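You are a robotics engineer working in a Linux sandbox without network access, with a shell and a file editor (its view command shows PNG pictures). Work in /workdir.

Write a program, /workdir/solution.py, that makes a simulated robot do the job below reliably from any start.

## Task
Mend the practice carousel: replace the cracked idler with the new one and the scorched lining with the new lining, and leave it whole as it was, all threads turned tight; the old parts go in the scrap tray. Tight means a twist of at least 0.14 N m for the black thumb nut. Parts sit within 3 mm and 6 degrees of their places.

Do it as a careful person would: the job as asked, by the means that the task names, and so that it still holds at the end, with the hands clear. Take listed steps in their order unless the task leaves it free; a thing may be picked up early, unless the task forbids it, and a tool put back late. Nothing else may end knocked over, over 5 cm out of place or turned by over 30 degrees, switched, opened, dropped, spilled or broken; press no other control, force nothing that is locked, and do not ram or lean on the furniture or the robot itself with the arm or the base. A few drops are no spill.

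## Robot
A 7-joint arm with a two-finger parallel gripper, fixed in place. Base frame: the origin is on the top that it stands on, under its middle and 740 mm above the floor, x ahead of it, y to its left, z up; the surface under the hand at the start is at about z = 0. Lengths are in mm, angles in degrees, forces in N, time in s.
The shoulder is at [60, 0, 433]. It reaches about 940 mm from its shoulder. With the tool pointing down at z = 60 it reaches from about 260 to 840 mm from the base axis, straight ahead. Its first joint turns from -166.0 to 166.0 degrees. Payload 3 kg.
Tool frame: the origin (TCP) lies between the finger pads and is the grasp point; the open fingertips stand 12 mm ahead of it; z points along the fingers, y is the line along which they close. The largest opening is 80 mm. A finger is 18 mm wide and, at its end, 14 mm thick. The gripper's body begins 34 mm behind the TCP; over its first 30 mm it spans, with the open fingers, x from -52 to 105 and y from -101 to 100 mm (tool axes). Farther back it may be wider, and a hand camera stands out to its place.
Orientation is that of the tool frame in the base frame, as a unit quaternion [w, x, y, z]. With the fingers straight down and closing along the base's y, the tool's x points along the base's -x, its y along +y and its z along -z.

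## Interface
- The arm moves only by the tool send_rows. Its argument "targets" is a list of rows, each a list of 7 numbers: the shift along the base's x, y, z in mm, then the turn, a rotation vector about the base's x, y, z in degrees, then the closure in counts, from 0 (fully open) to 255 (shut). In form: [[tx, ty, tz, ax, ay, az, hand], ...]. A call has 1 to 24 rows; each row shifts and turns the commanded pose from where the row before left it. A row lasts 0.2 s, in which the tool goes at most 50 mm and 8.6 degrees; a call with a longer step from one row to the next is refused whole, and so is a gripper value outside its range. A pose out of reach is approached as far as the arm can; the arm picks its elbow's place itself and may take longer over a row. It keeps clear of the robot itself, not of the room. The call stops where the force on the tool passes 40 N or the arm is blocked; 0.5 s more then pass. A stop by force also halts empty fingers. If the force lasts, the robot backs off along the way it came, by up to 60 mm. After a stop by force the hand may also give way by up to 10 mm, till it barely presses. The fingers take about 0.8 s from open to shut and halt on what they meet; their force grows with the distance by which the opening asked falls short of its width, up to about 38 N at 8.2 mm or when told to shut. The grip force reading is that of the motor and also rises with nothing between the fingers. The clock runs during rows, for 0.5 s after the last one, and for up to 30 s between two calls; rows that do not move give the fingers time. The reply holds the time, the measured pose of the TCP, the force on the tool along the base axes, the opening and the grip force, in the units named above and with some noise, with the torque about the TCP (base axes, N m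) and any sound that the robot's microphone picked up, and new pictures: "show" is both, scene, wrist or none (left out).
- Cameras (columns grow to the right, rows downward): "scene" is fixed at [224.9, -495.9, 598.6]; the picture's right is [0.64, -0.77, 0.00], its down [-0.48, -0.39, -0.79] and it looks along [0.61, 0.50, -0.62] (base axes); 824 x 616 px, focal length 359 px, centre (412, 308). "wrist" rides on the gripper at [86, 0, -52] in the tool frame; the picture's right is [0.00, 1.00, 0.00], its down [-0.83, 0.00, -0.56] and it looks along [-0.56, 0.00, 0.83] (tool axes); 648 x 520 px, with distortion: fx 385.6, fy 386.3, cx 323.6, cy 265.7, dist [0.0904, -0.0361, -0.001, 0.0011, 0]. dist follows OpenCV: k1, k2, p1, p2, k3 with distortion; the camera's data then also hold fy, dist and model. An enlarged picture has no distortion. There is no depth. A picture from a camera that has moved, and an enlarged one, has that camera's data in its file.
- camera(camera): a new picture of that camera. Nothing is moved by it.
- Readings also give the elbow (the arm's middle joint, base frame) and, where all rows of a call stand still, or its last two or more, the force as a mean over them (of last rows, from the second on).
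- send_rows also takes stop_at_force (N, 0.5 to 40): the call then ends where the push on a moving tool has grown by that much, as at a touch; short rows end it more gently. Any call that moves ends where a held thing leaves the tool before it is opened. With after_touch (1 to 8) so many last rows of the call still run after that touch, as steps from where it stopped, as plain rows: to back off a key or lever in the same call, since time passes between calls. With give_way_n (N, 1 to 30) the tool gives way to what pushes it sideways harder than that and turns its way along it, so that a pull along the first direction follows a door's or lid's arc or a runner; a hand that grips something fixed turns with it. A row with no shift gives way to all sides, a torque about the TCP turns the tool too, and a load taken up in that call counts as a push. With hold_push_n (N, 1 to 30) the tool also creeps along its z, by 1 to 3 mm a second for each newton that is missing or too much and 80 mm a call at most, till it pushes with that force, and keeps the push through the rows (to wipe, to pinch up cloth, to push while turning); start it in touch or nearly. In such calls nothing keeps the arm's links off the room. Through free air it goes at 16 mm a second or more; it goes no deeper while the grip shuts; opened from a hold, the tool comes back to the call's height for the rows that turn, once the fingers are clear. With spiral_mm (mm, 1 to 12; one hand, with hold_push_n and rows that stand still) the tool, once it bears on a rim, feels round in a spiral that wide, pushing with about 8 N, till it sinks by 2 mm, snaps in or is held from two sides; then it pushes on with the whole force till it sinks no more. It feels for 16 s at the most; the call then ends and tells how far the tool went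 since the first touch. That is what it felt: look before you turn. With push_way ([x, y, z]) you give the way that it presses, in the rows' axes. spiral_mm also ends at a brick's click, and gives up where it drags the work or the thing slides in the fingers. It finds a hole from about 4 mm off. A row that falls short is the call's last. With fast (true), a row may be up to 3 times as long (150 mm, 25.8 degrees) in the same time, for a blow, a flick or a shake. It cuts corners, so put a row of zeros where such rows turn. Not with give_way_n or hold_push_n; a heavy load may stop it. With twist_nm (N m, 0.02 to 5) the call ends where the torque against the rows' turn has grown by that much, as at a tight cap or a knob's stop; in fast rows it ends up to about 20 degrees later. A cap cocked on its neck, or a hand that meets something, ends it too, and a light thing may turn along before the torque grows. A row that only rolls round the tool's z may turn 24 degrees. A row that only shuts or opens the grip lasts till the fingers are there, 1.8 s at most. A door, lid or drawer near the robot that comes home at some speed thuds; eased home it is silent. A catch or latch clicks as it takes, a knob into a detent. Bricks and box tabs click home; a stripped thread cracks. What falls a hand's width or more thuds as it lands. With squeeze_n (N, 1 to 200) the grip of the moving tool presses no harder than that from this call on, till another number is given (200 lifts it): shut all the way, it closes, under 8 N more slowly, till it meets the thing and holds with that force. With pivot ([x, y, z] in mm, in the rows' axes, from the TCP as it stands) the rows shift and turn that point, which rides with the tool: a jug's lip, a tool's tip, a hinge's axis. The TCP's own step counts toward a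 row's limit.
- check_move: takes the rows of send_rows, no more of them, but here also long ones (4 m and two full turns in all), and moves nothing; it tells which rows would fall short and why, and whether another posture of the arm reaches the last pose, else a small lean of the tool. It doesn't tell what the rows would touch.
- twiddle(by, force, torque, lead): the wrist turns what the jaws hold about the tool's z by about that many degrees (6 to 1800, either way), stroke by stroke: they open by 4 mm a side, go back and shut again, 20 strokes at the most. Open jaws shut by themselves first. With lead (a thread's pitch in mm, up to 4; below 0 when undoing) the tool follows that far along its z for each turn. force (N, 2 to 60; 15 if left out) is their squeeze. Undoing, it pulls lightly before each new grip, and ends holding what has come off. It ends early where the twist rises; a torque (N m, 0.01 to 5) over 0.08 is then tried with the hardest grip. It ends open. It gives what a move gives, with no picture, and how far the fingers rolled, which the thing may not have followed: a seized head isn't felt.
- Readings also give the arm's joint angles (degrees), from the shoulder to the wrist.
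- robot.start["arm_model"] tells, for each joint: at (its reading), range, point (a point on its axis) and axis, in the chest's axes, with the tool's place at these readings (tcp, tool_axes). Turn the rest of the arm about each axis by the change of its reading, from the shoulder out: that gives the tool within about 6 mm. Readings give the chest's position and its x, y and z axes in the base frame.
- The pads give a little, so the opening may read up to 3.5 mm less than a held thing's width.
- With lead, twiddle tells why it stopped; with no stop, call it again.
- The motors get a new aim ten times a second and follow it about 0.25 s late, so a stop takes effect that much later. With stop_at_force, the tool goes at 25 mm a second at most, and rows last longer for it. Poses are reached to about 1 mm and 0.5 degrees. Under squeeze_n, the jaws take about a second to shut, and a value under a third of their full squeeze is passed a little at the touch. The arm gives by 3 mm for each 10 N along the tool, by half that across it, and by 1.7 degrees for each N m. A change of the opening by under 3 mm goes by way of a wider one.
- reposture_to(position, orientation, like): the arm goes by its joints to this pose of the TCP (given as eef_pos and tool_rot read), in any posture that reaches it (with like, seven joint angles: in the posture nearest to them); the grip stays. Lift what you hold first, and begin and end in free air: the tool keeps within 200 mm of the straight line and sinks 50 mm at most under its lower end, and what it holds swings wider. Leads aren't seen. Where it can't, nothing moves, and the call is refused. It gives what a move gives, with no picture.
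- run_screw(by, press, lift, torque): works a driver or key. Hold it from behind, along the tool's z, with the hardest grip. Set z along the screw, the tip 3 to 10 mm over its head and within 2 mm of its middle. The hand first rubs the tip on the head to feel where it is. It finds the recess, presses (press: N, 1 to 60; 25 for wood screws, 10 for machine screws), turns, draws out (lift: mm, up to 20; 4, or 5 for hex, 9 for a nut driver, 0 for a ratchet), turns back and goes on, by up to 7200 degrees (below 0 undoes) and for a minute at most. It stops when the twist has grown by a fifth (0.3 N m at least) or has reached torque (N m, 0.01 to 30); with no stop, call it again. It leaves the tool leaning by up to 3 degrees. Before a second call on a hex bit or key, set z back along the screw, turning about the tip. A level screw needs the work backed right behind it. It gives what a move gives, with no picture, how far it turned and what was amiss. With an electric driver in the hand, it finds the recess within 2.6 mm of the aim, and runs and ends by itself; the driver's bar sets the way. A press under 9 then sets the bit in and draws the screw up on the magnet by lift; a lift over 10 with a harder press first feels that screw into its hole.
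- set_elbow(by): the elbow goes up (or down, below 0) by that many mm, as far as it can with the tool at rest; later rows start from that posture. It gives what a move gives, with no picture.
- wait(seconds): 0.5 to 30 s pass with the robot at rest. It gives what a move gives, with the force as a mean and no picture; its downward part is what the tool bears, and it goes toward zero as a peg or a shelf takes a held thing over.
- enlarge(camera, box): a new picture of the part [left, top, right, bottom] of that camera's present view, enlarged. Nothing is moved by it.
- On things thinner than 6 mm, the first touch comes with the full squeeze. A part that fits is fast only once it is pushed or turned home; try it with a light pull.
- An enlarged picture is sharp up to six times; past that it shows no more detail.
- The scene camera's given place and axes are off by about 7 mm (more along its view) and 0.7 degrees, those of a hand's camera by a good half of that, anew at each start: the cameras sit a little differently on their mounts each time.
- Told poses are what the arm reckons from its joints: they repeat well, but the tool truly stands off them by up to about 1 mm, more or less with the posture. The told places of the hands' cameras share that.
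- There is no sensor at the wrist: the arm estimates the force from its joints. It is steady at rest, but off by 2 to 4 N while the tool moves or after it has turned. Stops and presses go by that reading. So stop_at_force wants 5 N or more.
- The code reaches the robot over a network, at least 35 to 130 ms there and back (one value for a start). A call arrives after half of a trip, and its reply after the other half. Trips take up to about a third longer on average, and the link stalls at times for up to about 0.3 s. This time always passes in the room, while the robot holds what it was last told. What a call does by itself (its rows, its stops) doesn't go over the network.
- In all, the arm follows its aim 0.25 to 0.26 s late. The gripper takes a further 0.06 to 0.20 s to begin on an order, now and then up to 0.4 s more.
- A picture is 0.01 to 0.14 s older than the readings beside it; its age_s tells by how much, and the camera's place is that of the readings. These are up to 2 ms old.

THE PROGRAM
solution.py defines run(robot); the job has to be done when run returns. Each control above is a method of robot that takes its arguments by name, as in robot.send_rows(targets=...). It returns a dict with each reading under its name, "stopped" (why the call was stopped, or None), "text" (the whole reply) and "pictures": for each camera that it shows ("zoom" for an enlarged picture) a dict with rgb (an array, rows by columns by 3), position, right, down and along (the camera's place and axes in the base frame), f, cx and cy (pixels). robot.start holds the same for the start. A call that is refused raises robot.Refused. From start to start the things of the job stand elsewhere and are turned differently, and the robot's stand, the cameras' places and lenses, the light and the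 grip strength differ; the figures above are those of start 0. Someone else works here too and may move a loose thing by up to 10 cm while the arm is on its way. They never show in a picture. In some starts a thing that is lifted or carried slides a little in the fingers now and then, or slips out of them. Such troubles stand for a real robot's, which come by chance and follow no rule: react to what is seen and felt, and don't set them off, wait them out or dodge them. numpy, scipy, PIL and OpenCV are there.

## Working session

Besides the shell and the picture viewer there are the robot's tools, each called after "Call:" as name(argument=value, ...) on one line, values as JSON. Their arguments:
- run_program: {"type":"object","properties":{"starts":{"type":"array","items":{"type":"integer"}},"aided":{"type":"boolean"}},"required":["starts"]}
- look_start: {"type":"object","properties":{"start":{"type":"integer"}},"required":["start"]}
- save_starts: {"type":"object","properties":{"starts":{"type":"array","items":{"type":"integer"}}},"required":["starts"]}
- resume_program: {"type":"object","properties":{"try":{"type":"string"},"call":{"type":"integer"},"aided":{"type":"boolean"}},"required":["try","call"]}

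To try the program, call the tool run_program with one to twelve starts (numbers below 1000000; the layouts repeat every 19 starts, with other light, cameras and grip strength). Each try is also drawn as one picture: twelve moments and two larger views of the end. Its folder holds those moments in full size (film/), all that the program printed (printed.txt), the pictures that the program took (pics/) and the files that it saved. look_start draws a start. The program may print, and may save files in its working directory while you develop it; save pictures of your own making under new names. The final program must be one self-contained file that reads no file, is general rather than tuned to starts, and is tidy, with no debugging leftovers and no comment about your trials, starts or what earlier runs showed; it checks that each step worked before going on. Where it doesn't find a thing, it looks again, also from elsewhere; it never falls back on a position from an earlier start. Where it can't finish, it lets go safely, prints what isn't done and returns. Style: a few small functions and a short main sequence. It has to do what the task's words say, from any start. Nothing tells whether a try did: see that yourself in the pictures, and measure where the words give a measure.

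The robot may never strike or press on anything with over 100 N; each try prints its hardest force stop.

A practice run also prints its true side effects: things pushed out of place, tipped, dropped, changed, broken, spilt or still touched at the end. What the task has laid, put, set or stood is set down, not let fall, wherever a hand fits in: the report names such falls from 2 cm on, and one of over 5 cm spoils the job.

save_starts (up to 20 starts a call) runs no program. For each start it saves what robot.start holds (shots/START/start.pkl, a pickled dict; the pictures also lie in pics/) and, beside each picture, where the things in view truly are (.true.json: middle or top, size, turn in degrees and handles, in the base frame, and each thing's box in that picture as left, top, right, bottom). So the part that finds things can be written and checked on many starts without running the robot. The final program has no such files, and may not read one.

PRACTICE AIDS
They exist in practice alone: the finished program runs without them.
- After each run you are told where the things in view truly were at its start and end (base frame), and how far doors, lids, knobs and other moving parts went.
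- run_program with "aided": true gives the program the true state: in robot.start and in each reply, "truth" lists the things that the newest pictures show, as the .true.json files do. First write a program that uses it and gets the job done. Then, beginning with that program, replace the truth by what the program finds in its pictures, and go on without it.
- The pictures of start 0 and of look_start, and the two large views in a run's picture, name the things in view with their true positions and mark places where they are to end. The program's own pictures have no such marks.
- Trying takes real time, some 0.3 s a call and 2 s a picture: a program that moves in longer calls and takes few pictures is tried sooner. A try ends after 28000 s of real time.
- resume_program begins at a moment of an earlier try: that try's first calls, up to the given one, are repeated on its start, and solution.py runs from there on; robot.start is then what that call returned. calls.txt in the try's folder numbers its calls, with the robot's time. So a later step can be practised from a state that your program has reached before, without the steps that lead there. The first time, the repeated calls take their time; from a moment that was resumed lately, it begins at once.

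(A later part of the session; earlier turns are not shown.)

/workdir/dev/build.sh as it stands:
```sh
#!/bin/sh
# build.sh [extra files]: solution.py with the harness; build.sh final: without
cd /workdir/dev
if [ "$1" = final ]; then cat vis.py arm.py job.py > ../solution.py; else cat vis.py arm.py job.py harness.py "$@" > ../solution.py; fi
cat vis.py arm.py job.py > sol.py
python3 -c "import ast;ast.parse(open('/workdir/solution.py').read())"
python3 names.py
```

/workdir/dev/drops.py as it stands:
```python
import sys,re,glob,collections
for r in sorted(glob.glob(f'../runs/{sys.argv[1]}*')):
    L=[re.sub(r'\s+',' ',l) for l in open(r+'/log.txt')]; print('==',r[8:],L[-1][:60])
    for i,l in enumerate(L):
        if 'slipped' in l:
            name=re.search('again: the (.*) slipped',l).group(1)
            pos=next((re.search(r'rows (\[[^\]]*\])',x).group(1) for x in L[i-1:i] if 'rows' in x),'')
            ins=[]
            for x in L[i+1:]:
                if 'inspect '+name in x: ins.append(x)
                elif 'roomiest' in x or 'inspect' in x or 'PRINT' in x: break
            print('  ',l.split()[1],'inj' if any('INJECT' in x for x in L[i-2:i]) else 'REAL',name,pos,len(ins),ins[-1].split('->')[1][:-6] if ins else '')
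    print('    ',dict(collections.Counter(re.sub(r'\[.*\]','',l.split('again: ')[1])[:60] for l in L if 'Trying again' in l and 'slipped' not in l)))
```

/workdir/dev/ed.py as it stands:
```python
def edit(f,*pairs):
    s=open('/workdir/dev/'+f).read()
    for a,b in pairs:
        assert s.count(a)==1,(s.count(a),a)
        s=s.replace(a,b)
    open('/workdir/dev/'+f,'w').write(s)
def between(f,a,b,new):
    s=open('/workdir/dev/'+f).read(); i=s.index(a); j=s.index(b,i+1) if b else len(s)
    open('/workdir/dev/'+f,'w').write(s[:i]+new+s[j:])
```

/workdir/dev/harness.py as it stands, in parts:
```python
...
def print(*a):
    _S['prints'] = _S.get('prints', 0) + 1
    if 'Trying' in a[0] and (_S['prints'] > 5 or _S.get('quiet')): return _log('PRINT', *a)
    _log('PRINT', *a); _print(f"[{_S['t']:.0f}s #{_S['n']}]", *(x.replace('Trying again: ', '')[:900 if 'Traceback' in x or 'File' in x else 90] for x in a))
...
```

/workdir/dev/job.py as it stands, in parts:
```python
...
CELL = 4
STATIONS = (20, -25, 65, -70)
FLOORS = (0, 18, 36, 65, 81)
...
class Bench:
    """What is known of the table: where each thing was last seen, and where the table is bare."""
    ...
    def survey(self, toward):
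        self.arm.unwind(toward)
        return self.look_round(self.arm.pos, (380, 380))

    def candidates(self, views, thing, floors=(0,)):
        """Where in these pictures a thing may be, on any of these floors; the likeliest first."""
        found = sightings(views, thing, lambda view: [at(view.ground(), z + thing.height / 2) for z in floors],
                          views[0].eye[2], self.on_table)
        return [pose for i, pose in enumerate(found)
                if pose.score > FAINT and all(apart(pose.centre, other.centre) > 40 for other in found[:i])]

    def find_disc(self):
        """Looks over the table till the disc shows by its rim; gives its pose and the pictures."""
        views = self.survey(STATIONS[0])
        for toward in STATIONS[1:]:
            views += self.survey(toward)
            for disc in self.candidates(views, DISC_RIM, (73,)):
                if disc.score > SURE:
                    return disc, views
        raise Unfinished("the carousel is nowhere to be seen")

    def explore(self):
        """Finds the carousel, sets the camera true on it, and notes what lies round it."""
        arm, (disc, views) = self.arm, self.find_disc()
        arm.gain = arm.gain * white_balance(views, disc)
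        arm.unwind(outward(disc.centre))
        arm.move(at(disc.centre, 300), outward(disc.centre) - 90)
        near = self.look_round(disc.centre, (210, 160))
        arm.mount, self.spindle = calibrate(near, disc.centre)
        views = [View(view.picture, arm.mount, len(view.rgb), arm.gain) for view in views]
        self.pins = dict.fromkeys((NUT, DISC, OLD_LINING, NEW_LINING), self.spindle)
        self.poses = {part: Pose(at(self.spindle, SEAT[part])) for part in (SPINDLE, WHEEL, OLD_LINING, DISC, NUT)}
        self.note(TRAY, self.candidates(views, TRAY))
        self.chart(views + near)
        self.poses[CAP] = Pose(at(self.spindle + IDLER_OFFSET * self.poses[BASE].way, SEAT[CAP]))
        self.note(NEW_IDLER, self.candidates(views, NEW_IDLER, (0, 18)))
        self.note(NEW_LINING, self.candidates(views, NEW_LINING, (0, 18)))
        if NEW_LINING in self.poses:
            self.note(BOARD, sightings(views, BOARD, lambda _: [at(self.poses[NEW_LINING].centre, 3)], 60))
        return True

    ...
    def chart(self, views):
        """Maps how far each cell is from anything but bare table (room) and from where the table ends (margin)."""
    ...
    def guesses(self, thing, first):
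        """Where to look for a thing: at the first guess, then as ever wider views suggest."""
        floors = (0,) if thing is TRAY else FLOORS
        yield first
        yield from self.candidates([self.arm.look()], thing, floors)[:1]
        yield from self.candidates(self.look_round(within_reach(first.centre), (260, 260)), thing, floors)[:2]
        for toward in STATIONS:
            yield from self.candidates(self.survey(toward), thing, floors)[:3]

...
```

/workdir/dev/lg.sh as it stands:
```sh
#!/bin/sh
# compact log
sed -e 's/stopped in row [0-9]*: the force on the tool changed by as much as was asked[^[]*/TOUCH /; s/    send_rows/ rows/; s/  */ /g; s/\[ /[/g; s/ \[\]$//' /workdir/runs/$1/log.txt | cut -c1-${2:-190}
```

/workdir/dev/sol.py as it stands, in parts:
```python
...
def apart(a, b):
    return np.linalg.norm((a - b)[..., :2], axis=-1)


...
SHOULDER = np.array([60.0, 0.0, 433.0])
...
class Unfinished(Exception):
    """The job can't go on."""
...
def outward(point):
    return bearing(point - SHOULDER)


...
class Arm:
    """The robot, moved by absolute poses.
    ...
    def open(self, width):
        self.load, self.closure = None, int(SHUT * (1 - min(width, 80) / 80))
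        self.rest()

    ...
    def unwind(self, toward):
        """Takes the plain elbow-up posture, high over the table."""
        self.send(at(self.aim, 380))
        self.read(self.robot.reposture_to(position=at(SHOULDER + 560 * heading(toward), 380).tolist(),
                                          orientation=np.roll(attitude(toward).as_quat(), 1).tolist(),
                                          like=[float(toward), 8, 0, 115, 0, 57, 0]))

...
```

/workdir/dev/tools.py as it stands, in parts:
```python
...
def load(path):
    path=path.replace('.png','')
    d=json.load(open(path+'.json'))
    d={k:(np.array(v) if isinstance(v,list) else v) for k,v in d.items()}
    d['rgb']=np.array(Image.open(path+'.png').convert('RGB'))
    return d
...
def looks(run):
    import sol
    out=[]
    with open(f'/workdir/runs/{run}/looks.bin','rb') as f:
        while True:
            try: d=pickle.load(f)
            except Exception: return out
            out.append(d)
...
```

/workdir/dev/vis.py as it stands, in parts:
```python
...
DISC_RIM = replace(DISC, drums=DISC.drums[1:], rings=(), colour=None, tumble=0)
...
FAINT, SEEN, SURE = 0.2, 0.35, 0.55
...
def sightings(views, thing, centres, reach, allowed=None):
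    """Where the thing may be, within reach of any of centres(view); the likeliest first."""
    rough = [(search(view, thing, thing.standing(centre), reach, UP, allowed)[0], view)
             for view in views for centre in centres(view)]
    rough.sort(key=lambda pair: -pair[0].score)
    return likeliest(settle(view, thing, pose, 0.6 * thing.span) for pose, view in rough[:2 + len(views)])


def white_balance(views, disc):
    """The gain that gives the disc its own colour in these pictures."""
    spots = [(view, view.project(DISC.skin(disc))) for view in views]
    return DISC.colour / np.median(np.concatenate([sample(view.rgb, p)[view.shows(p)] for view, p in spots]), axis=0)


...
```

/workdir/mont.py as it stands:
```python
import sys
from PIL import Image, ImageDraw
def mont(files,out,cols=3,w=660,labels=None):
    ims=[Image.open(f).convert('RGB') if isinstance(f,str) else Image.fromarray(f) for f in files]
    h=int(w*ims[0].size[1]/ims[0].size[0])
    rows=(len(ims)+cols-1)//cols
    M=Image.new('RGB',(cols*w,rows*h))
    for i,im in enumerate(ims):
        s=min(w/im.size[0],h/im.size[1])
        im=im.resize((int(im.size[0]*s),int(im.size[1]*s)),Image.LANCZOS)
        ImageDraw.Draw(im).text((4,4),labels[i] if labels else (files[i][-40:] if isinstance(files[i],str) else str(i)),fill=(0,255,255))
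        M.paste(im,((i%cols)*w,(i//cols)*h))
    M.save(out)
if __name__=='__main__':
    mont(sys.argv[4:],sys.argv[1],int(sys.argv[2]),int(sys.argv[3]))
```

Call:
run_program(starts=[19,20,22,23,24,25,26,29,30,31,33,34], aided=true)

```text
start 19: the program ran to its end; ended at 1023 s after 464 calls; force stops 0; side effects: none; picture: runs/026_start19/film.png
truly, at the start (base frame, mm): new idler middle [702.0, -283.0, 7.0], turned 14.0 degrees; new lining middle [587.0, -318.0, 22.0], turned -30.0 degrees; carousel disc middle [622.0, -155.0, 86.0], turned -45.0 degrees; black thumb nut middle [622.0, -155.0, 108.0], turned -45.0 degrees; scrap tray top [870.0, -290.0, 4.0], turned -45.0 degrees; spares board middle [620.0, -337.0, 13.0], turned -30.0 degrees
truly, at the end (base frame, mm): carousel disc middle [622.0, -155.0, 86.0], turned -56.0 degrees; black thumb nut middle [622.0, -155.0, 108.0], turned 119.0 degrees; cracked idler middle [841.0, -259.0, 19.0], turned -19.0 degrees; scorched lining middle [840.0, -258.0, 8.0], turned -22.0 degrees; scrap tray top [870.0, -289.0, 4.0], turned -45.0 degrees; spares board middle [620.0, -337.0, 13.0], turned -30.0 degrees; leaflet middle [841.0, 35.0, 133.0], turned -48.0 degrees; scrap tray middle [870.0, -289.0, 15.0], turned -45.0 degrees
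[1017s #463] The carousel is mended.

start 20: the program ran to its end; ended at 990 s after 447 calls; force stops 0; side effects: none; picture: runs/026_start20/film.png
truly, at the start (base frame, mm): new idler middle [537.0, 106.0, 7.0], turned -77.0 degrees; new lining middle [684.0, 54.0, 22.0], turned 7.0 degrees; carousel disc middle [400.0, 130.0, 86.0], turned 0.0 degrees; black thumb nut middle [400.0, 130.0, 108.0], turned 0.0 degrees; scrap tray top [670.0, 210.0, 4.0], turned 0.0 degrees; scrap tray middle [670.0, 210.0, 15.0], turned 0.0 degrees; spares board middle [721.0, 58.0, 13.0], turned 7.0 degrees; leaflet middle [400.0, 403.0, 133.0], turned -5.0 degrees
truly, at the end (base frame, mm): carousel disc middle [400.0, 130.0, 86.0], turned 1.0 degrees; black thumb nut middle [400.0, 130.0, 108.0], turned 165.0 degrees; cracked idler middle [716.0, 208.0, 11.0], turned 17.0 degrees; scorched lining middle [662.0, 208.0, 8.0], turned 39.0 degrees; scrap tray top [671.0, 210.0, 4.0], turned 0.0 degrees; leaflet middle [400.0, 403.0, 133.0], turned -5.0 degrees; scrap tray middle [671.0, 210.0, 15.0], turned 0.0 degrees; spares board middle [721.0, 58.0, 13.0], turned 7.0 degrees
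[984s #446] The carousel is mended.

start 22: the program ran to its end; ended at 1068 s after 472 calls; force stops 0; side effects: none; picture: runs/026_start22/film.png
truly, at the start (base frame, mm): new idler middle [619.0, 153.0, 12.0], turned 72.0 degrees; new lining middle [524.0, 74.0, 22.0], turned 16.0 degrees; carousel disc middle [350.0, 230.0, 86.0], turned 0.0 degrees; black thumb nut middle [350.0, 230.0, 108.0], turned 0.0 degrees; scrap tray top [620.0, 310.0, 4.0], turned 0.0 degrees; spares board middle [561.0, 85.0, 13.0], turned 16.0 degrees; scrap tray middle [620.0, 310.0, 15.0], turned 0.0 degrees
truly, at the end (base frame, mm): carousel disc middle [350.0, 230.0, 86.0], turned -3.0 degrees; black thumb nut middle [350.0, 230.0, 108.0], turned 159.0 degrees; cracked idler middle [647.0, 309.0, 11.0], turned 28.0 degrees; scorched lining middle [594.0, 309.0, 8.0], turned 30.0 degrees; scrap tray top [621.0, 310.0, 4.0], turned 0.0 degrees; leaflet middle [380.0, 504.0, 133.0], turned 4.0 degrees; spares board middle [561.0, 85.0, 13.0], turned 16.0 degrees; scrap tray middle [621.0, 310.0, 15.0], turned 0.0 degrees
[829s #412] the thumb nut slipped out of the fingers.
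[1063s #471] The carousel is mended.

start 23: the program ran to its end; ended at 1043 s after 470 calls; force stops 0; side effects: none; picture: runs/026_start23/film.png
truly, at the start (base frame, mm): new idler middle [732.0, 162.0, 12.0], turned -121.0 degrees; new lining middle [611.0, 201.0, 22.0], turned -3.0 degrees; carousel disc middle [450.0, 330.0, 86.0], turned 0.0 degrees; black thumb nut middle [450.0, 330.0, 108.0], turned 0.0 degrees; scrap tray top [720.0, 410.0, 4.0], turned 0.0 degrees; leaflet middle [340.0, 572.0, 133.0], turned -3.0 degrees
truly, at the end (base frame, mm): carousel disc middle [450.0, 330.0, 86.0], turned 1.0 degrees; black thumb nut middle [450.0, 330.0, 108.0], turned 163.0 degrees; cracked idler middle [749.0, 400.0, 11.0], turned 31.0 degrees; scorched lining middle [693.0, 409.0, 8.0], turned 45.0 degrees; scrap tray top [720.0, 410.0, 4.0], turned 0.0 degrees; leaflet middle [342.0, 589.0, 133.0], turned -6.0 degrees; spares board middle [649.0, 199.0, 13.0], turned -3.0 degrees; scrap tray middle [720.0, 410.0, 15.0], turned 0.0 degrees
[1037s #469] The carousel is mended.

start 24: the program ran to its end; ended at 1005 s after 462 calls; force stops 0; side effects: none; picture: runs/026_start24/film.png
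truly, at the start (base frame, mm): new idler middle [805.0, 141.0, 7.0], turned -107.0 degrees; new lining middle [683.0, 194.0, 22.0], turned -18.0 degrees; carousel disc middle [500.0, 280.0, 86.0], turned 0.0 degrees; black thumb nut middle [500.0, 280.0, 108.0], turned 0.0 degrees; scrap tray top [770.0, 360.0, 4.0], turned 0.0 degrees
truly, at the end (base frame, mm): carousel disc middle [500.0, 280.0, 86.0], turned 1.0 degrees; black thumb nut middle [500.0, 280.0, 108.0], turned 168.0 degrees; cracked idler middle [789.0, 353.0, 11.0], turned -154.0 degrees; scorched lining middle [735.0, 361.0, 8.0], turned 39.0 degrees; scrap tray top [770.0, 360.0, 4.0], turned 0.0 degrees; leaflet middle [549.0, 555.0, 133.0], turned 1.0 degrees; spares board middle [719.0, 182.0, 13.0], turned -18.0 degrees; scrap tray middle [770.0, 360.0, 15.0], turned 0.0 degrees
[1000s #461] The carousel is mended.

start 25: the program ran to its end; ended at 1077 s after 505 calls; force stops 0; side effects: none; picture: runs/026_start25/film.png
truly, at the start (base frame, mm): new idler middle [766.0, 203.0, 14.0], turned -3.0 degrees; new lining middle [660.0, 180.0, 22.0], turned -12.0 degrees; carousel disc middle [400.0, 230.0, 86.0], turned 0.0 degrees; black thumb nut middle [400.0, 230.0, 108.0], turned 0.0 degrees; scrap tray top [670.0, 310.0, 4.0], turned 0.0 degrees
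truly, at the end (base frame, mm): carousel disc middle [400.0, 230.0, 86.0], turned 3.0 degrees; black thumb nut middle [400.0, 230.0, 108.0], turned -158.0 degrees; cracked idler middle [697.0, 308.0, 11.0], turned 25.0 degrees; scorched lining middle [644.0, 309.0, 8.0], turned 39.0 degrees; scrap tray top [671.0, 310.0, 4.0], turned 0.0 degrees; leaflet middle [309.0, 463.0, 133.0], turned 6.0 degrees; scrap tray middle [671.0, 310.0, 15.0], turned 0.0 degrees; spares board middle [697.0, 172.0, 13.0], turned -12.0 degrees
[557s #236] the new idler is no longer where it was.
[1071s #504] The carousel is mended.

start 26: the program ran to its end; ended at 1071 s after 484 calls; force stops 0; side effects: none; picture: runs/026_start26/film.png
truly, at the start (base frame, mm): new idler middle [777.0, 183.0, 7.0], turned 38.0 degrees; new lining middle [593.0, 179.0, 22.0], turned -8.0 degrees; carousel disc middle [400.0, 280.0, 86.0], turned 0.0 degrees; black thumb nut middle [400.0, 280.0, 108.0], turned 0.0 degrees; scrap tray top [629.0, 337.0, 4.0], turned -179.0 degrees; scrap tray middle [629.0, 337.0, 15.0], turned -179.0 degrees; leaflet middle [414.0, 579.0, 133.0], turned 0.0 degrees; spares board middle [631.0, 174.0, 13.0], turned -8.0 degrees
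truly, at the end (base frame, mm): carousel disc middle [400.0, 280.0, 86.0], turned 0.0 degrees; black thumb nut middle [400.0, 280.0, 108.0], turned 158.0 degrees; cracked idler middle [655.0, 335.0, 11.0], turned 28.0 degrees; scorched lining middle [603.0, 336.0, 8.0], turned 41.0 degrees; scrap tray top [629.0, 337.0, 4.0], turned -179.0 degrees; leaflet middle [414.0, 579.0, 133.0], turned 0.0 degrees; scrap tray middle [629.0, 337.0, 15.0], turned -179.0 degrees; spares board middle [631.0, 174.0, 13.0], turned -8.0 degrees
[735s #345] the disc is no longer where it was.
[829s #417] the thumb nut slipped out of the fingers.
[1064s #483] The carousel is mended.

start 29: the program ran to its end; ended at 997 s after 416 calls; force stops 0; side effects: none; picture: runs/026_start29/film.png
truly, at the start (base frame, mm): new idler middle [697.0, 73.0, 7.0], turned 172.0 degrees; new lining middle [682.0, 182.0, 22.0], turned 2.0 degrees; carousel disc middle [400.0, 230.0, 86.0], turned 0.0 degrees; black thumb nut middle [400.0, 230.0, 108.0], turned 0.0 degrees; scrap tray top [670.0, 310.0, 4.0], turned 0.0 degrees; leaflet middle [392.0, 521.0, 133.0], turned 3.0 degrees
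truly, at the end (base frame, mm): carousel disc middle [400.0, 230.0, 86.0], turned 2.0 degrees; black thumb nut middle [400.0, 230.0, 108.0], turned -177.0 degrees; cracked idler middle [696.0, 309.0, 11.0], turned 26.0 degrees; scorched lining middle [643.0, 311.0, 8.0], turned 40.0 degrees; scrap tray top [670.0, 310.0, 4.0], turned 0.0 degrees; leaflet middle [392.0, 521.0, 133.0], turned 3.0 degrees; scrap tray middle [670.0, 310.0, 15.0], turned 0.0 degrees; spares board middle [720.0, 183.0, 13.0], turned 2.0 degrees
[990s #415] The carousel is mended.

start 30: the program ran to its end; ended at 1031 s after 453 calls; force stops 0; side effects: none; picture: runs/026_start30/film.png
truly, at the start (base frame, mm): new idler middle [493.0, 155.0, 7.0], turned 178.0 degrees; new lining middle [585.0, 175.0, 22.0], turned 5.0 degrees; carousel disc middle [400.0, 280.0, 86.0], turned 0.0 degrees; black thumb nut middle [400.0, 280.0, 108.0], turned 0.0 degrees; scrap tray top [670.0, 360.0, 4.0], turned 0.0 degrees
truly, at the end (base frame, mm): carousel disc middle [400.0, 280.0, 86.0], turned 2.0 degrees; black thumb nut middle [400.0, 280.0, 108.0], turned 146.0 degrees; cracked idler middle [697.0, 361.0, 11.0], turned 29.0 degrees; scorched lining middle [643.0, 360.0, 8.0], turned 44.0 degrees; scrap tray top [670.0, 360.0, 4.0], turned 0.0 degrees; leaflet middle [369.0, 547.0, 133.0], turned 4.0 degrees; spares board middle [623.0, 178.0, 13.0], turned 5.0 degrees; scrap tray middle [670.0, 360.0, 15.0], turned 0.0 degrees
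[561s #218] the new idler is no longer where it was.
[1025s #452] The carousel is mended.

start 31: the program ran to its end; ended at 1013 s after 456 calls; force stops 0; side effects: none; picture: runs/026_start31/film.png
truly, at the start (base frame, mm): new idler middle [752.0, 50.0, 7.0], turned -115.0 degrees; new lining middle [556.0, 62.0, 22.0], turned -8.0 degrees; carousel disc middle [400.0, 180.0, 86.0], turned 0.0 degrees; black thumb nut middle [400.0, 180.0, 108.0], turned 0.0 degrees; scrap tray top [670.0, 260.0, 4.0], turned 0.0 degrees; spares board middle [593.0, 56.0, 13.0], turned -8.0 degrees; scrap tray middle [670.0, 260.0, 15.0], turned 0.0 degrees
truly, at the end (base frame, mm): carousel disc middle [400.0, 180.0, 86.0], turned -1.0 degrees; black thumb nut middle [400.0, 180.0, 108.0], turned 121.0 degrees; cracked idler middle [696.0, 259.0, 11.0], turned 21.0 degrees; scorched lining middle [643.0, 258.0, 8.0], turned 43.0 degrees; scrap tray top [670.0, 260.0, 4.0], turned 0.0 degrees; leaflet middle [344.0, 447.0, 133.0], turned -1.0 degrees; spares board middle [593.0, 56.0, 13.0], turned -8.0 degrees; scrap tray middle [670.0, 260.0, 15.0], turned 0.0 degrees
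[1007s #455] The carousel is mended.

start 33: the program ran to its end; ended at 1010 s after 439 calls; force stops 0; side effects: none; picture: runs/026_start33/film.png
truly, at the start (base frame, mm): new idler middle [567.0, 47.0, 7.0], turned -53.0 degrees; new lining middle [728.0, 92.0, 22.0], turned 28.0 degrees; carousel disc middle [500.0, 180.0, 86.0], turned 0.0 degrees; black thumb nut middle [500.0, 180.0, 108.0], turned 0.0 degrees; scrap tray top [770.0, 260.0, 4.0], turned 0.0 degrees; leaflet middle [394.0, 417.0, 133.0], turned -6.0 degrees
truly, at the end (base frame, mm): carousel disc middle [500.0, 180.0, 86.0], turned 2.0 degrees; black thumb nut middle [500.0, 180.0, 108.0], turned -164.0 degrees; cracked idler middle [797.0, 261.0, 11.0], turned 20.0 degrees; scorched lining middle [742.0, 262.0, 8.0], turned 43.0 degrees; scrap tray top [770.0, 260.0, 4.0], turned 0.0 degrees; leaflet middle [394.0, 417.0, 133.0], turned -6.0 degrees; spares board middle [761.0, 110.0, 13.0], turned 28.0 degrees; scrap tray middle [770.0, 260.0, 15.0], turned 0.0 degrees
[1004s #438] The carousel is mended.

start 34: the program ran to its end; ended at 991 s after 446 calls; force stops 0; side effects: none; picture: runs/026_start34/film.png
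truly, at the start (base frame, mm): new idler middle [593.0, 276.0, 7.0], turned 139.0 degrees; new lining middle [735.0, 240.0, 22.0], turned 21.0 degrees; carousel disc middle [450.0, 330.0, 86.0], turned 0.0 degrees; black thumb nut middle [450.0, 330.0, 108.0], turned 0.0 degrees; scrap tray top [720.0, 410.0, 4.0], turned 0.0 degrees; leaflet middle [373.0, 603.0, 133.0], turned 4.0 degrees
truly, at the end (base frame, mm): carousel disc middle [450.0, 330.0, 86.0], turned -2.0 degrees; black thumb nut middle [450.0, 330.0, 108.0], turned 145.0 degrees; cracked idler middle [748.0, 402.0, 11.0], turned 31.0 degrees; scorched lining middle [692.0, 411.0, 8.0], turned 42.0 degrees; scrap tray top [721.0, 410.0, 4.0], turned 0.0 degrees; leaflet middle [373.0, 603.0, 133.0], turned 4.0 degrees; scrap tray middle [721.0, 410.0, 15.0], turned 0.0 degrees; spares board middle [771.0, 253.0, 13.0], turned 21.0 degrees
[984s #445] The carousel is mended.
```

```bash
cd /workdir/dev && python3 drops.py 026 | grep -v '{}' | grep -v ==; cat > t26.py <<'E'
from tools import *
for r in sorted(glob.glob(f'../runs/{sys.argv[1]}*/looks.bin')):
    r=r.split('/')[2]; last={}
    for d in looks(r):
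        for t in d['now']:
            if t['name'] in ('leaflet','scrap tray','spares board') and 'centre' in t:
                o=last.get(t['name'])
                if o and np.abs(np.subtract(o[1],t['centre'])).max()>=float(sys.argv[2]): print(r,t['name'],o,'->',d['n'],t['centre'])
                last[t['name']]=(d['n'],t['centre'])
E
python3 t26.py 026 1; ./lg.sh 026_start23 170 | head -30
```

```text
   #412 REAL thumb nut [533.7 188.1 52.8] 1  [534.4 189.1 8.2] tilt 0.4 sc 0.75 | err [1.4 0.1 0.2] ttilt 0
     {'the new idler is no longer where it was. ': 1}
   #417 REAL thumb nut [434.4 123.0 134.4] 1  [439.5 123.6 8.8] tilt 7.1 sc 0.75 | err [-0.5 -2.4 0.8] ttilt 0
     {'the disc is no longer where it was. ': 1}
     {'the new idler is no longer where it was. ': 1}
026_start19 scrap tray (131, [870.0, -290.0, 15.0]) -> 139 [870.0, -289.0, 15.0]
026_start20 scrap tray (199, [670.0, 210.0, 15.0]) -> 208 [671.0, 210.0, 15.0]
026_start22 scrap tray (189, [620.0, 310.0, 15.0]) -> 198 [621.0, 310.0, 15.0]
026_start23 leaflet (206, [340.0, 572.0, 133.0]) -> 240 [342.0, 589.0, 133.0]
026_start25 scrap tray (211, [670.0, 310.0, 15.0]) -> 220 [671.0, 310.0, 15.0]
026_start34 scrap tray (206, [720.0, 410.0, 15.0]) -> 216 [721.0, 410.0, 15.0]
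 39.8 #28 cands disc ['[453.4 328.5 85.3] tilt 0.3 sc 0.98 | err [3.4 -1.5 -0.7] ttilt 0', '[700.4 393.2 92.9] tilt 0.6 sc 0.37 | err [250.4 63.2 6.9] ttilt 0', '[970.3 -
 64.9 #44 cands scrap tray ['[722.2 409.7 15.0] tilt 0.0 sc 0.95 | err [2.2 -0.3 -0.0] ttilt 0', '[382.0 361.8 15.0] tilt 0.0 sc 0.31 | err [-338.0 -48.2 0.0] ttilt 0', '
 64.9 #44 cands new idler ['[737.1 160.5 7.4] tilt 17.0 sc 0.94 | err [5.1 -1.5 -4.6] ttilt 18', '[565.6 358.2 9.8] tilt 68.7 sc 0.45 | err [-166.4 196.2 -2.2] ttilt 18',
 64.9 #44 cands new lining ['[614.1 202.9 15.7] tilt 8.2 sc 0.88 | err [3.1 1.9 -6.3] ttilt 0'] 14.3s
 64.9 #44 explored 63s [1.1 -0.3 1.0 0.3 0.0 0.2] [1.11, 1.15, 1.2] [451.7 330.4 0.0] [('scrap tray', [722.0, 410.0, 15.0], 0, 0.95), ('base', [452.0, 330.0, 0.0], -2, 0.
 98.8 #48 inspect thumb nut [451.7 330.4 108.0] -> [451.5 330.7 107.6] tilt 1.8 sc 0.56 | err [1.5 0.7 -0.4] ttilt 0 3.5s
 120.3 #63 straddle thumb nut [451.7 330.3 108.1] tilt 0.0 sc 0.57 | err [1.7 0.3 0.1] ttilt 0 tcp [451.5 329.5 114.1]
 193.3 #64 twiddle [450.2 330.1 117.7] w 37.0 F [-1.0, -2.5, -2.1] ['fingers rolled: -1001.0']
 267.0 #65 twiddle [450.2 329.9 120.8] w 36.9 F [-1.3, -1.2, -1.7] ['fingers rolled: -890.0']
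 297.5 #66 twiddle [450.4 330.8 126.2] w 22.8 F [-1.2, -1.5, -2.9] it has come off its thread and is still held ['fingers rolled: -360.0']
 299.1 #68 grip thumb nut [450.4 330.8 126.3] 22.8 33.8 [-12.0 44.0 47.0 128.0 -62.0 36.0 -186.0]
 301.7 #69 roomiest thumb nut [423.7 174.4 8.0] 51 0 -0.7 0.5s
 317.6 #73 rows [425.5 174.0 15.9] w 22.8 F [2.0, 1.7, -0.8] TOUCH
 318.7 #74 PARK thumb nut [425.5 173.9 15.8] hold [-0.2 0.7 6.0]
 324.2 #79 inspect thumb nut [423.7 174.4 8.0] -> [428.0 174.1 8.9] tilt 7.3 sc 0.71 | err [2.0 -0.9 0.9] ttilt 0 2.4s
 330.0 #83 inspect disc [451.7 330.4 86.0] -> [451.8 330.6 85.9] tilt 0.2 sc 0.87 | err [1.8 0.6 -0.1] ttilt 0 0.5s
 343.1 #91 straddle disc [451.9 330.5 86.1] tilt 0.0 sc 0.82 | err [1.9 0.5 0.1] ttilt 0 tcp [451.8 331.0 95.6]
 345.6 #93 grip disc [452.1 330.4 95.2] 39.8 34.2 [33.0 34.0 5.0 131.0 -12.0 16.0 51.0]
 348.4 #94 roomiest disc [503.7 46.4 13.0] 6 0 5.4 0.5s
 361.2 #98 rows [504.3 46.7 22.5] w 39.8 F [-0.5, 1.0, -1.6] TOUCH
 362.1 #99 PARK disc [504.2 46.9 22.6] hold [-0.0 -0.5 9.5]
 368.1 #103 inspect disc [503.7 46.4 13.0] -> [504.9 47.1 12.7] tilt 0.1 sc 0.91 | err [1.9 0.1 -0.3] ttilt 0 0.7s
 372.3 #107 inspect scorched lining [451.7 330.4 69.0] -> [451.5 330.8 68.5] tilt 0.6 sc 0.70 | err [1.5 0.8 -0.5] ttilt 0 2.3s
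 388.3 #117 straddle scorched lining [451.7 330.3 69.5] tilt 0.0 sc 0.61 | err [1.7 0.3 0.5] ttilt 0 tcp [451.8 329.7 79.2]
 390.6 #119 grip scorched lining [451.8 329.7 79.2] 52.8 34.5 [35.0 36.0 4.0 130.0 -9.0 14.0 48.0]
 397.5 #124 inspect scrap tray [722.2 409.7 15.0] -> [720.7 409.7 15.0] tilt 0.0 sc 0.84 | err [0.7 -0.3 0.0] ttilt 0 0.4s
 397.5 #124 roomiest scorched lining [693.7 409.6 8.0] 43 0 0.2 1.0s
 409.1 #127 rows [693.9 409.7 18.0] w 52.8 F [-1.0, 0.1, 1.4] TOUCH
 410.1 #128 SCRAP scorched lining [693.9 409.7 17.9] hold [0.1 0.5 9.7]
 415.0 #134 inspect scorched lining [693.7 409.6 8.0] -> [694.7 409.3 8.0] tilt 0.0 sc 0.87 | err [2.7 0.3 0.0] ttilt 0 2.0s
```

View /workdir/runs/026_start23/film.png

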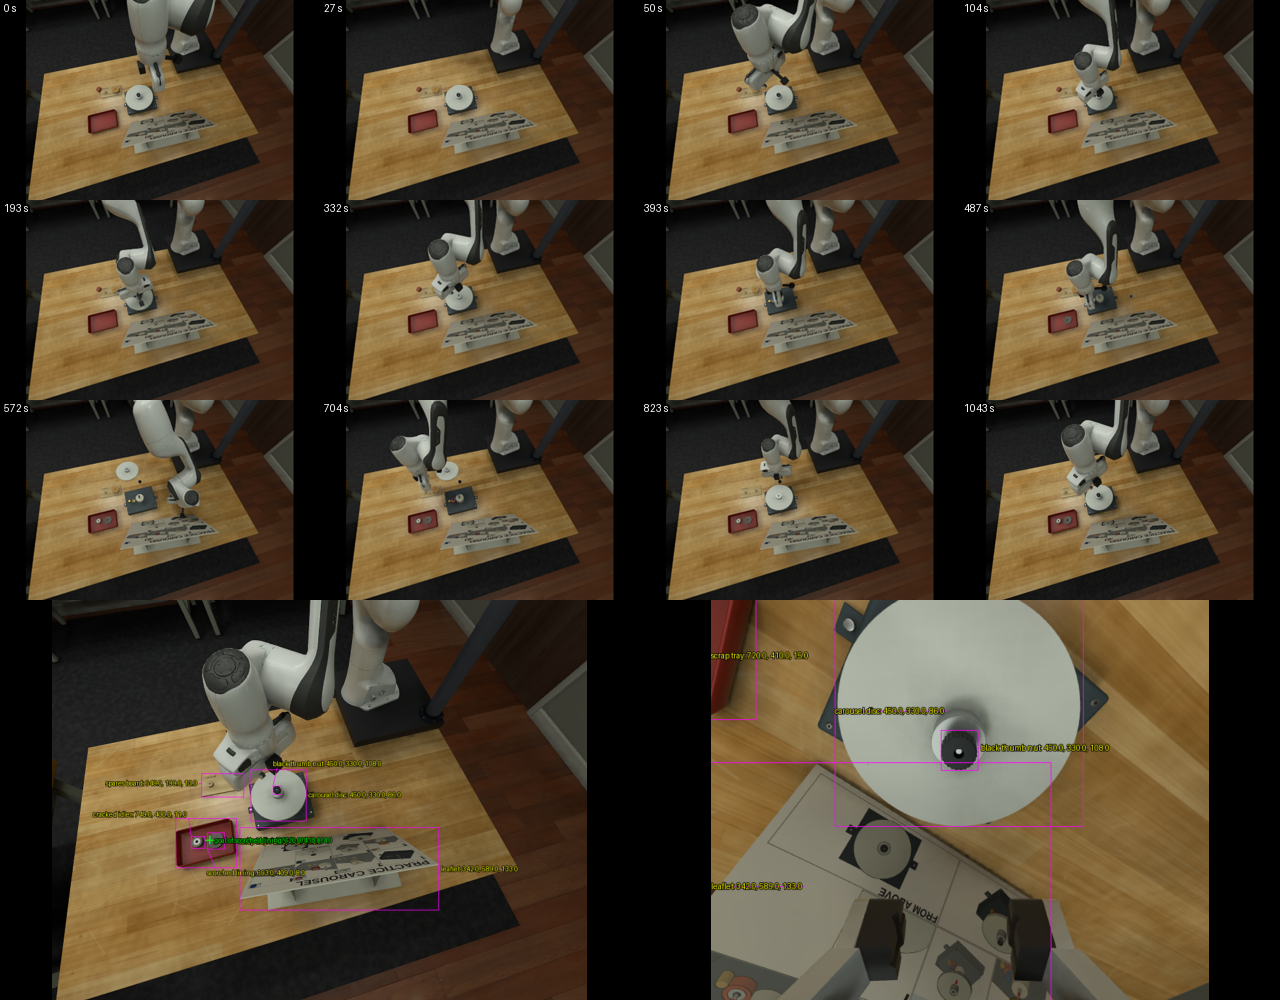

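```bash
cd /workdir/dev && ./lg.sh 026_start23 170 | sed -n '/#20[0-9] /,/#24[0-9] /p'; python3 - <<'E'
import cv2,numpy as np
from mont import mont
mont([cv2.imread(f'../runs/026_start{s}/chart.png')[...,::-1].copy() for s in (23,25,34)],'/workdir/v/a.png',3,440,['23','25','34'])
E
```

```text
 520.5 #203 inspect cracked idler [747.9 400.0 11.0] -> [750.7 400.5 11.0] tilt 0.4 sc 0.91 | err [1.7 0.5 0.0] ttilt 0 1.6s
 524.1 #206 inspect scrap tray [720.9 409.9 15.0] -> [720.8 409.9 15.0] tilt 0.0 sc 0.97 | err [0.8 -0.1 0.0] ttilt 0 0.5s
 528.0 #210 inspect new idler [737.1 160.5 7.4] -> [734.0 161.6 11.9] tilt 17.8 sc 0.97 | err [2.0 -0.4 -0.1] ttilt 18 1.7s
 528.0 #210 roomiest new idler [734.0 161.6 11.9] -12 0 2.0 0.1s
 550.5 #226 straddle new idler [734.0 161.4 12.2] tilt 18.0 sc 0.93 | err [2.0 -0.6 0.2] ttilt 18 tcp [734.4 161.1 20.3]
 552.8 #228 grip new idler [734.4 161.1 20.2] 35.2 34.1 [15.0 64.0 -2.0 82.0 3.0 35.0 23.0]
 554.2 #229 roomiest new idler [183.7 414.4 7.0] 253 18 2.8 0.0s
 572.1 #234 rows [183.1 416.6 29.9] w 35.2 F [0.2, -0.5, -0.1] TOUCH
 573.8 #236 PARK new idler [183.2 416.8 30.2] hold [0.5 0.2 8.1]
 573.8 #236 MOUNT new idler [183.2 416.8 30.2] hold [0.5 0.2 8.1]
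 580.3 #241 inspect new idler [183.7 414.4 7.0] -> [183.1 417.5 6.8] tilt 0.1 sc 0.95 | err [1.1 0.5 -0.2] ttilt 0 1.7s
```

View /workdir/v/a.png

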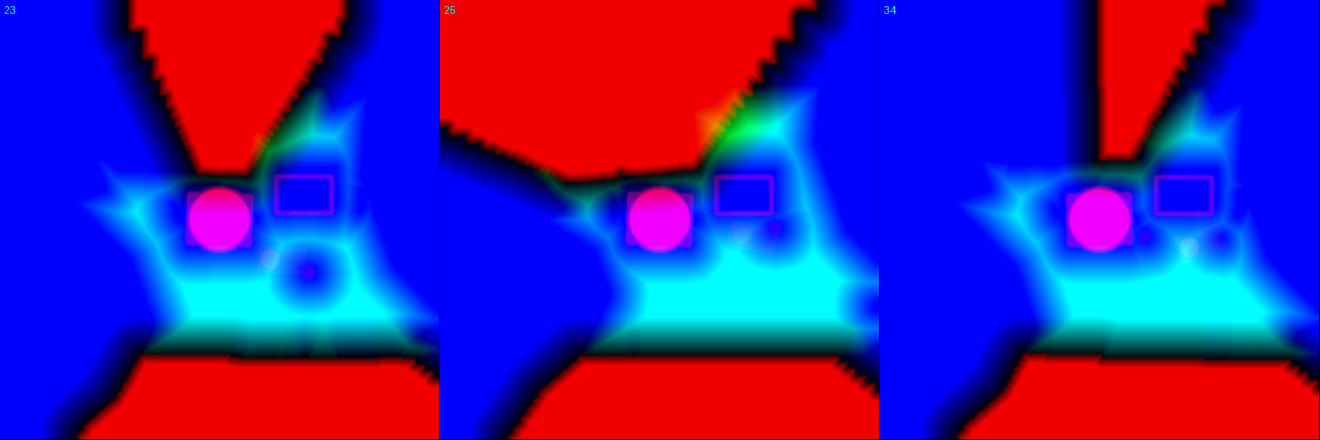

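```bash
cd /workdir/dev && python3 - <<'E'
from tools import *
from sol import *
for s in range(59):
    d=pickle.load(open(f'../shots/{s}/start.pkl','rb')); p=np.array(d['pictures']['scene']['position'])
    print(f"{s}:({outward(p):.0f}°,r{apart(p,SHOULDER):.0f},z{p[2]:.0f})",end=' ')
E
```

```text
0:(-72°,r523,z599) 1:(62°,r732,z600) 2:(-56°,r598,z759) 3:(56°,r603,z756) 4:(62°,r729,z757) 5:(62°,r729,z598) 6:(55°,r601,z758) 7:(62°,r728,z756) 8:(62°,r730,z598) 9:(76°,r665,z757) 10:(62°,r728,z598) 11:(62°,r730,z758) 12:(76°,r664,z600) 13:(62°,r732,z598) 14:(56°,r600,z757) 15:(56°,r606,z756) 16:(62°,r728,z598) 17:(62°,r728,z599) 18:(62°,r729,z757) 19:(-62°,r729,z599) 20:(62°,r729,z757) 21:(62°,r728,z598) 22:(56°,r603,z756) 23:(62°,r731,z756) 24:(55°,r602,z758) 25:(55°,r603,z757) 26:(62°,r733,z756) 27:(62°,r730,z757) 28:(62°,r732,z756) 29:(56°,r601,z596) 30:(62°,r731,z757) 31:(62°,r732,z757) 32:(-55°,r600,z758) 33:(62°,r730,z756) 34:(56°,r601,z757) 35:(62°,r733,z756) 36:(62°,r731,z758) 37:(55°,r603,z598) 38:(-62°,r729,z599) 39:(56°,r600,z757) 40:(62°,r730,z758) 41:(55°,r604,z756) 42:(62°,r731,z757) 43:(62°,r732,z599) 44:(62°,r729,z598) 45:(-91°,r643,z760) 46:(62°,r730,z598) 47:(55°,r605,z756) 48:(56°,r605,z756) 49:(62°,r732,z756) 50:(62°,r729,z598) 51:(-56°,r600,z757) 52:(62°,r730,z758) 53:(62°,r730,z599) 54:(55°,r601,z757) 55:(76°,r664,z758) 56:(62°,r730,z598) 57:(-62°,r726,z597) 58:(62°,r728,z758) 
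```

```bash
cd /workdir/dev && python3 - <<'E'
from ed import *
between('job.py','    def find_disc(self):','        arm.unwind(outward(disc.centre))','''    def explore(self):
        """Finds the carousel, sets the camera true on it, and notes what lies round it."""
        arm, views = self.arm, [view for toward in STATIONS for view in self.survey(toward)]
        disc = next(iter(self.candidates(views, DISC_RIM, (73,))), None)
        if not disc or disc.score < SURE:
            raise Unfinished("the carousel is nowhere to be seen")
        arm.gain = arm.gain * white_balance(views, disc)
''')
edit('job.py',('STATIONS = (20, -25, 65, -70)','STATIONS = (-65, -20, 25, 70)'),
('''        for toward in STATIONS:
            yield from''','''        for toward in sorted(STATIONS, key=lambda station: abs(station - outward(first.centre))):
            yield from'''))
edit('vis.py',('rough[:2 + len(views)]','rough[:6]'))
E
cat > stop_explore.py <<'E'

def _main(robot):
    b = Bench(Arm(robot)); b.explore()
E
./build.sh stop_explore.py
```

```text
unused: [] long: [] lines 1013
```

Call:
run_program(starts=[0,23,37,34,45,15], aided=true)

```text
start 0: the program ran to its end; ended at 111 s after 76 calls; force stops 0; side effects: none; picture: runs/027_start0/film.png
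truly, at the start (base frame, mm): new idler middle [702.0, -283.0, 7.0], turned 14.0 degrees; new lining middle [587.0, -318.0, 22.0], turned -30.0 degrees; carousel disc middle [622.0, -155.0, 86.0], turned -45.0 degrees; black thumb nut middle [622.0, -155.0, 108.0], turned -45.0 degrees; scrap tray top [870.0, -290.0, 4.0], turned -45.0 degrees
truly, at the end (base frame, mm): new idler middle [702.0, -283.0, 7.0], turned 14.0 degrees; new lining middle [587.0, -318.0, 22.0], turned -30.0 degrees; carousel disc middle [622.0, -155.0, 86.0], turned -45.0 degrees; black thumb nut middle [622.0, -155.0, 108.0], turned -45.0 degrees; scrap tray top [870.0, -290.0, 4.0], turned -45.0 degrees; spares board middle [620.0, -337.0, 13.0], turned -30.0 degrees; leaflet middle [841.0, 35.0, 133.0], turned -48.0 degrees; scrap tray middle [870.0, -290.0, 15.0], turned -45.0 degrees

start 23: the program ran to its end; ended at 111 s after 74 calls; force stops 0; side effects: none; picture: runs/027_start23/film.png
truly, at the start (base frame, mm): new idler middle [732.0, 162.0, 12.0], turned -121.0 degrees; new lining middle [611.0, 201.0, 22.0], turned -3.0 degrees; carousel disc middle [450.0, 330.0, 86.0], turned 0.0 degrees; black thumb nut middle [450.0, 330.0, 108.0], turned 0.0 degrees; scrap tray top [720.0, 410.0, 4.0], turned 0.0 degrees; leaflet middle [340.0, 572.0, 133.0], turned -3.0 degrees
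truly, at the end (base frame, mm): new idler middle [732.0, 162.0, 12.0], turned -121.0 degrees; new lining middle [611.0, 201.0, 22.0], turned -3.0 degrees; carousel disc middle [450.0, 330.0, 86.0], turned 0.0 degrees; black thumb nut middle [450.0, 330.0, 108.0], turned 0.0 degrees; scrap tray top [720.0, 410.0, 4.0], turned 0.0 degrees; leaflet middle [340.0, 572.0, 133.0], turned -3.0 degrees; spares board middle [649.0, 199.0, 13.0], turned -3.0 degrees; scrap tray middle [720.0, 410.0, 15.0], turned 0.0 degrees

start 37: the program ran to its end; ended at 112 s after 76 calls; force stops 0; side effects: none; picture: runs/027_start37/film.png
truly, at the start (base frame, mm): new idler middle [779.0, 139.0, 7.0], turned 50.0 degrees; new lining middle [622.0, 222.0, 22.0], turned -3.0 degrees; carousel disc middle [450.0, 280.0, 86.0], turned 0.0 degrees; black thumb nut middle [450.0, 280.0, 108.0], turned 0.0 degrees; scrap tray top [720.0, 360.0, 4.0], turned 0.0 degrees
truly, at the end (base frame, mm): new idler middle [779.0, 139.0, 7.0], turned 50.0 degrees; new lining middle [622.0, 222.0, 22.0], turned -3.0 degrees; carousel disc middle [450.0, 280.0, 86.0], turned 0.0 degrees; black thumb nut middle [450.0, 280.0, 108.0], turned 0.0 degrees; scrap tray top [720.0, 360.0, 4.0], turned 0.0 degrees; leaflet middle [345.0, 515.0, 133.0], turned 0.0 degrees; spares board middle [660.0, 220.0, 13.0], turned -3.0 degrees; scrap tray middle [720.0, 360.0, 15.0], turned 0.0 degrees

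start 34: the program ran to its end; ended at 110 s after 74 calls; force stops 0; side effects: none; picture: runs/027_start34/film.png
truly, at the start (base frame, mm): new idler middle [593.0, 276.0, 7.0], turned 139.0 degrees; new lining middle [735.0, 240.0, 22.0], turned 21.0 degrees; carousel disc middle [450.0, 330.0, 86.0], turned 0.0 degrees; black thumb nut middle [450.0, 330.0, 108.0], turned 0.0 degrees; scrap tray top [720.0, 410.0, 4.0], turned 0.0 degrees; leaflet middle [373.0, 603.0, 133.0], turned 4.0 degrees
truly, at the end (base frame, mm): new idler middle [593.0, 276.0, 7.0], turned 139.0 degrees; new lining middle [735.0, 240.0, 22.0], turned 21.0 degrees; carousel disc middle [450.0, 330.0, 86.0], turned 0.0 degrees; black thumb nut middle [450.0, 330.0, 108.0], turned 0.0 degrees; scrap tray top [720.0, 410.0, 4.0], turned 0.0 degrees; leaflet middle [373.0, 603.0, 133.0], turned 4.0 degrees; scrap tray middle [720.0, 410.0, 15.0], turned 0.0 degrees; spares board middle [771.0, 253.0, 13.0], turned 21.0 degrees

start 45: the program ran to its end; ended at 111 s after 78 calls; force stops 0; side effects: none; picture: runs/027_start45/film.png
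truly, at the start (base frame, mm): new idler middle [777.0, 183.0, 7.0], turned 38.0 degrees; new lining middle [593.0, 179.0, 22.0], turned -8.0 degrees; carousel disc middle [400.0, 280.0, 86.0], turned 0.0 degrees; black thumb nut middle [400.0, 280.0, 108.0], turned 0.0 degrees; scrap tray top [629.0, 337.0, 4.0], turned -179.0 degrees; leaflet middle [414.0, 579.0, 133.0], turned 0.0 degrees; scrap tray middle [629.0, 337.0, 15.0], turned -179.0 degrees
truly, at the end (base frame, mm): new idler middle [777.0, 183.0, 7.0], turned 38.0 degrees; new lining middle [593.0, 179.0, 22.0], turned -8.0 degrees; carousel disc middle [400.0, 280.0, 86.0], turned 0.0 degrees; black thumb nut middle [400.0, 280.0, 108.0], turned 0.0 degrees; scrap tray top [629.0, 337.0, 4.0], turned -179.0 degrees; scrap tray middle [629.0, 337.0, 15.0], turned -179.0 degrees; leaflet middle [414.0, 579.0, 133.0], turned 0.0 degrees; spares board middle [631.0, 174.0, 13.0], turned -8.0 degrees

start 15: the program ran to its end; ended at 114 s after 74 calls; force stops 0; side effects: none; picture: runs/027_start15/film.png
truly, at the start (base frame, mm): new idler middle [593.0, 276.0, 7.0], turned 139.0 degrees; new lining middle [735.0, 240.0, 22.0], turned 21.0 degrees; carousel disc middle [450.0, 330.0, 86.0], turned 0.0 degrees; black thumb nut middle [450.0, 330.0, 108.0], turned 0.0 degrees; scrap tray top [720.0, 410.0, 4.0], turned 0.0 degrees; leaflet middle [373.0, 603.0, 133.0], turned 4.0 degrees
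truly, at the end (base frame, mm): new idler middle [593.0, 276.0, 7.0], turned 139.0 degrees; new lining middle [735.0, 240.0, 22.0], turned 21.0 degrees; carousel disc middle [450.0, 330.0, 86.0], turned 0.0 degrees; black thumb nut middle [450.0, 330.0, 108.0], turned 0.0 degrees; scrap tray top [720.0, 410.0, 4.0], turned 0.0 degrees; leaflet middle [373.0, 603.0, 133.0], turned 4.0 degrees; scrap tray middle [720.0, 410.0, 15.0], turned 0.0 degrees; spares board middle [771.0, 253.0, 13.0], turned 21.0 degrees
```

```bash
cd /workdir/dev && for s in 0 23 37 34 45 15; do ./lg.sh 027_start$s 460 | grep -e explored -e rows -e PRINT | sed 's/\.0//g' ; done; python3 - <<'E'
import cv2,numpy as np
from mont import mont
S=(0,23,37,34,45,15)
mont([cv2.imread(f'../runs/027_start{s}/chart.png')[...,::-1].copy() for s in S],'/workdir/v/a.png',3,400,[str(s) for s in S])
E
```

```text
 110.7 #76 explored 71s [-1.7 2.1 -2.2 -0.4 -0.2 -0.2] [11, 0.98, 0.97] [620.8 -154.2 0] [('scrap tray', [846, -267, 15], 136, 0.74), ('base', [621, -154, 0], -45, 0), ('idler cap', [652, -186, 61], 0, 0), ('new idler', [701, -282, 5], 1, 0.95), ('new lining', [588, -321, 10], 0, 0.88), ('spares board', [620, -333, 3], 151, 0.81)]
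 110.7 #74 explored 71s [1.1 -0.2 1 0.2 0 0.1] [0.82, 0.85, 0.88] [451.7 330.4 0] [('scrap tray', [722, 409, 15], 0, 0.94), ('base', [452, 330, 0], -2, 0), ('idler cap', [497, 329, 61], 0, 0), ('new idler', [737, 161, 9], 0, 0.93), ('new lining', [617, 197, 9], 4, 0.88), ('spares board', [653, 199, 3], -3, 0.81)]
 112 #76 explored 69s [-0.5 0.4 -1.3 0.5 0.1 0.1] [15, 0.93, 0.86] [449.7 279.6 0] [('scrap tray', [720, 358, 15], 1, 0.95), ('base', [450, 280, 0], 0, 0), ('idler cap', [495, 279, 61], 0, 0), ('new idler', [780, 139, 8], -1, 0.93), ('new lining', [625, 218, 13], 1, 0.91), ('spares board', [661, 219, 3], 177, 0.9)]
 109.6 #74 explored 70s [1.7 -0.7 2.2 -0.3 -0.3 -0.1] [0.86, 0.87, 0.9] [450.2 331.2 0] [('scrap tray', [720, 409, 15], 0, 0.95), ('base', [450, 331, 0], -2, 0), ('idler cap', [495, 330, 61], 0, 0), ('new idler', [593, 277, 6], 1, 0.97), ('new lining', [738, 241, 14], 0, 0.89), ('spares board', [771, 253, 3], 21, 0.94)]
 111.4 #78 explored 71s [-2.7 -0.3 -4.7 -0.1 -0.2 -0.3] [0.76, 0.72, 0.69] [401.1 279 0] [('scrap tray', [630, 334, 15], 2, 0.94), ('base', [401, 279, 0], -3, 0), ('idler cap', [446, 277, 61], 0, 0), ('new idler', [782, 179, 2], 0, 0.94), ('new lining', [597, 177, 14], 0, 0.89), ('spares board', [634, 175, 3], 172, 0.86)]
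 113.7 #74 explored 71s [1.6 -0.4 1.8 0 -0.3 -0.2] [1.76, 1.45, 1.36] [449 330.5 0] [('scrap tray', [717, 409, 15], 0, 0.94), ('base', [449, 331, 0], -2, 0), ('idler cap', [494, 329, 61], 0, 0), ('new idler', [591, 277, 5], -1, 0.96), ('new lining', [738, 243, 11], 0, 0.9), ('spares board', [770, 255, 3], 21, 0.92)]
```

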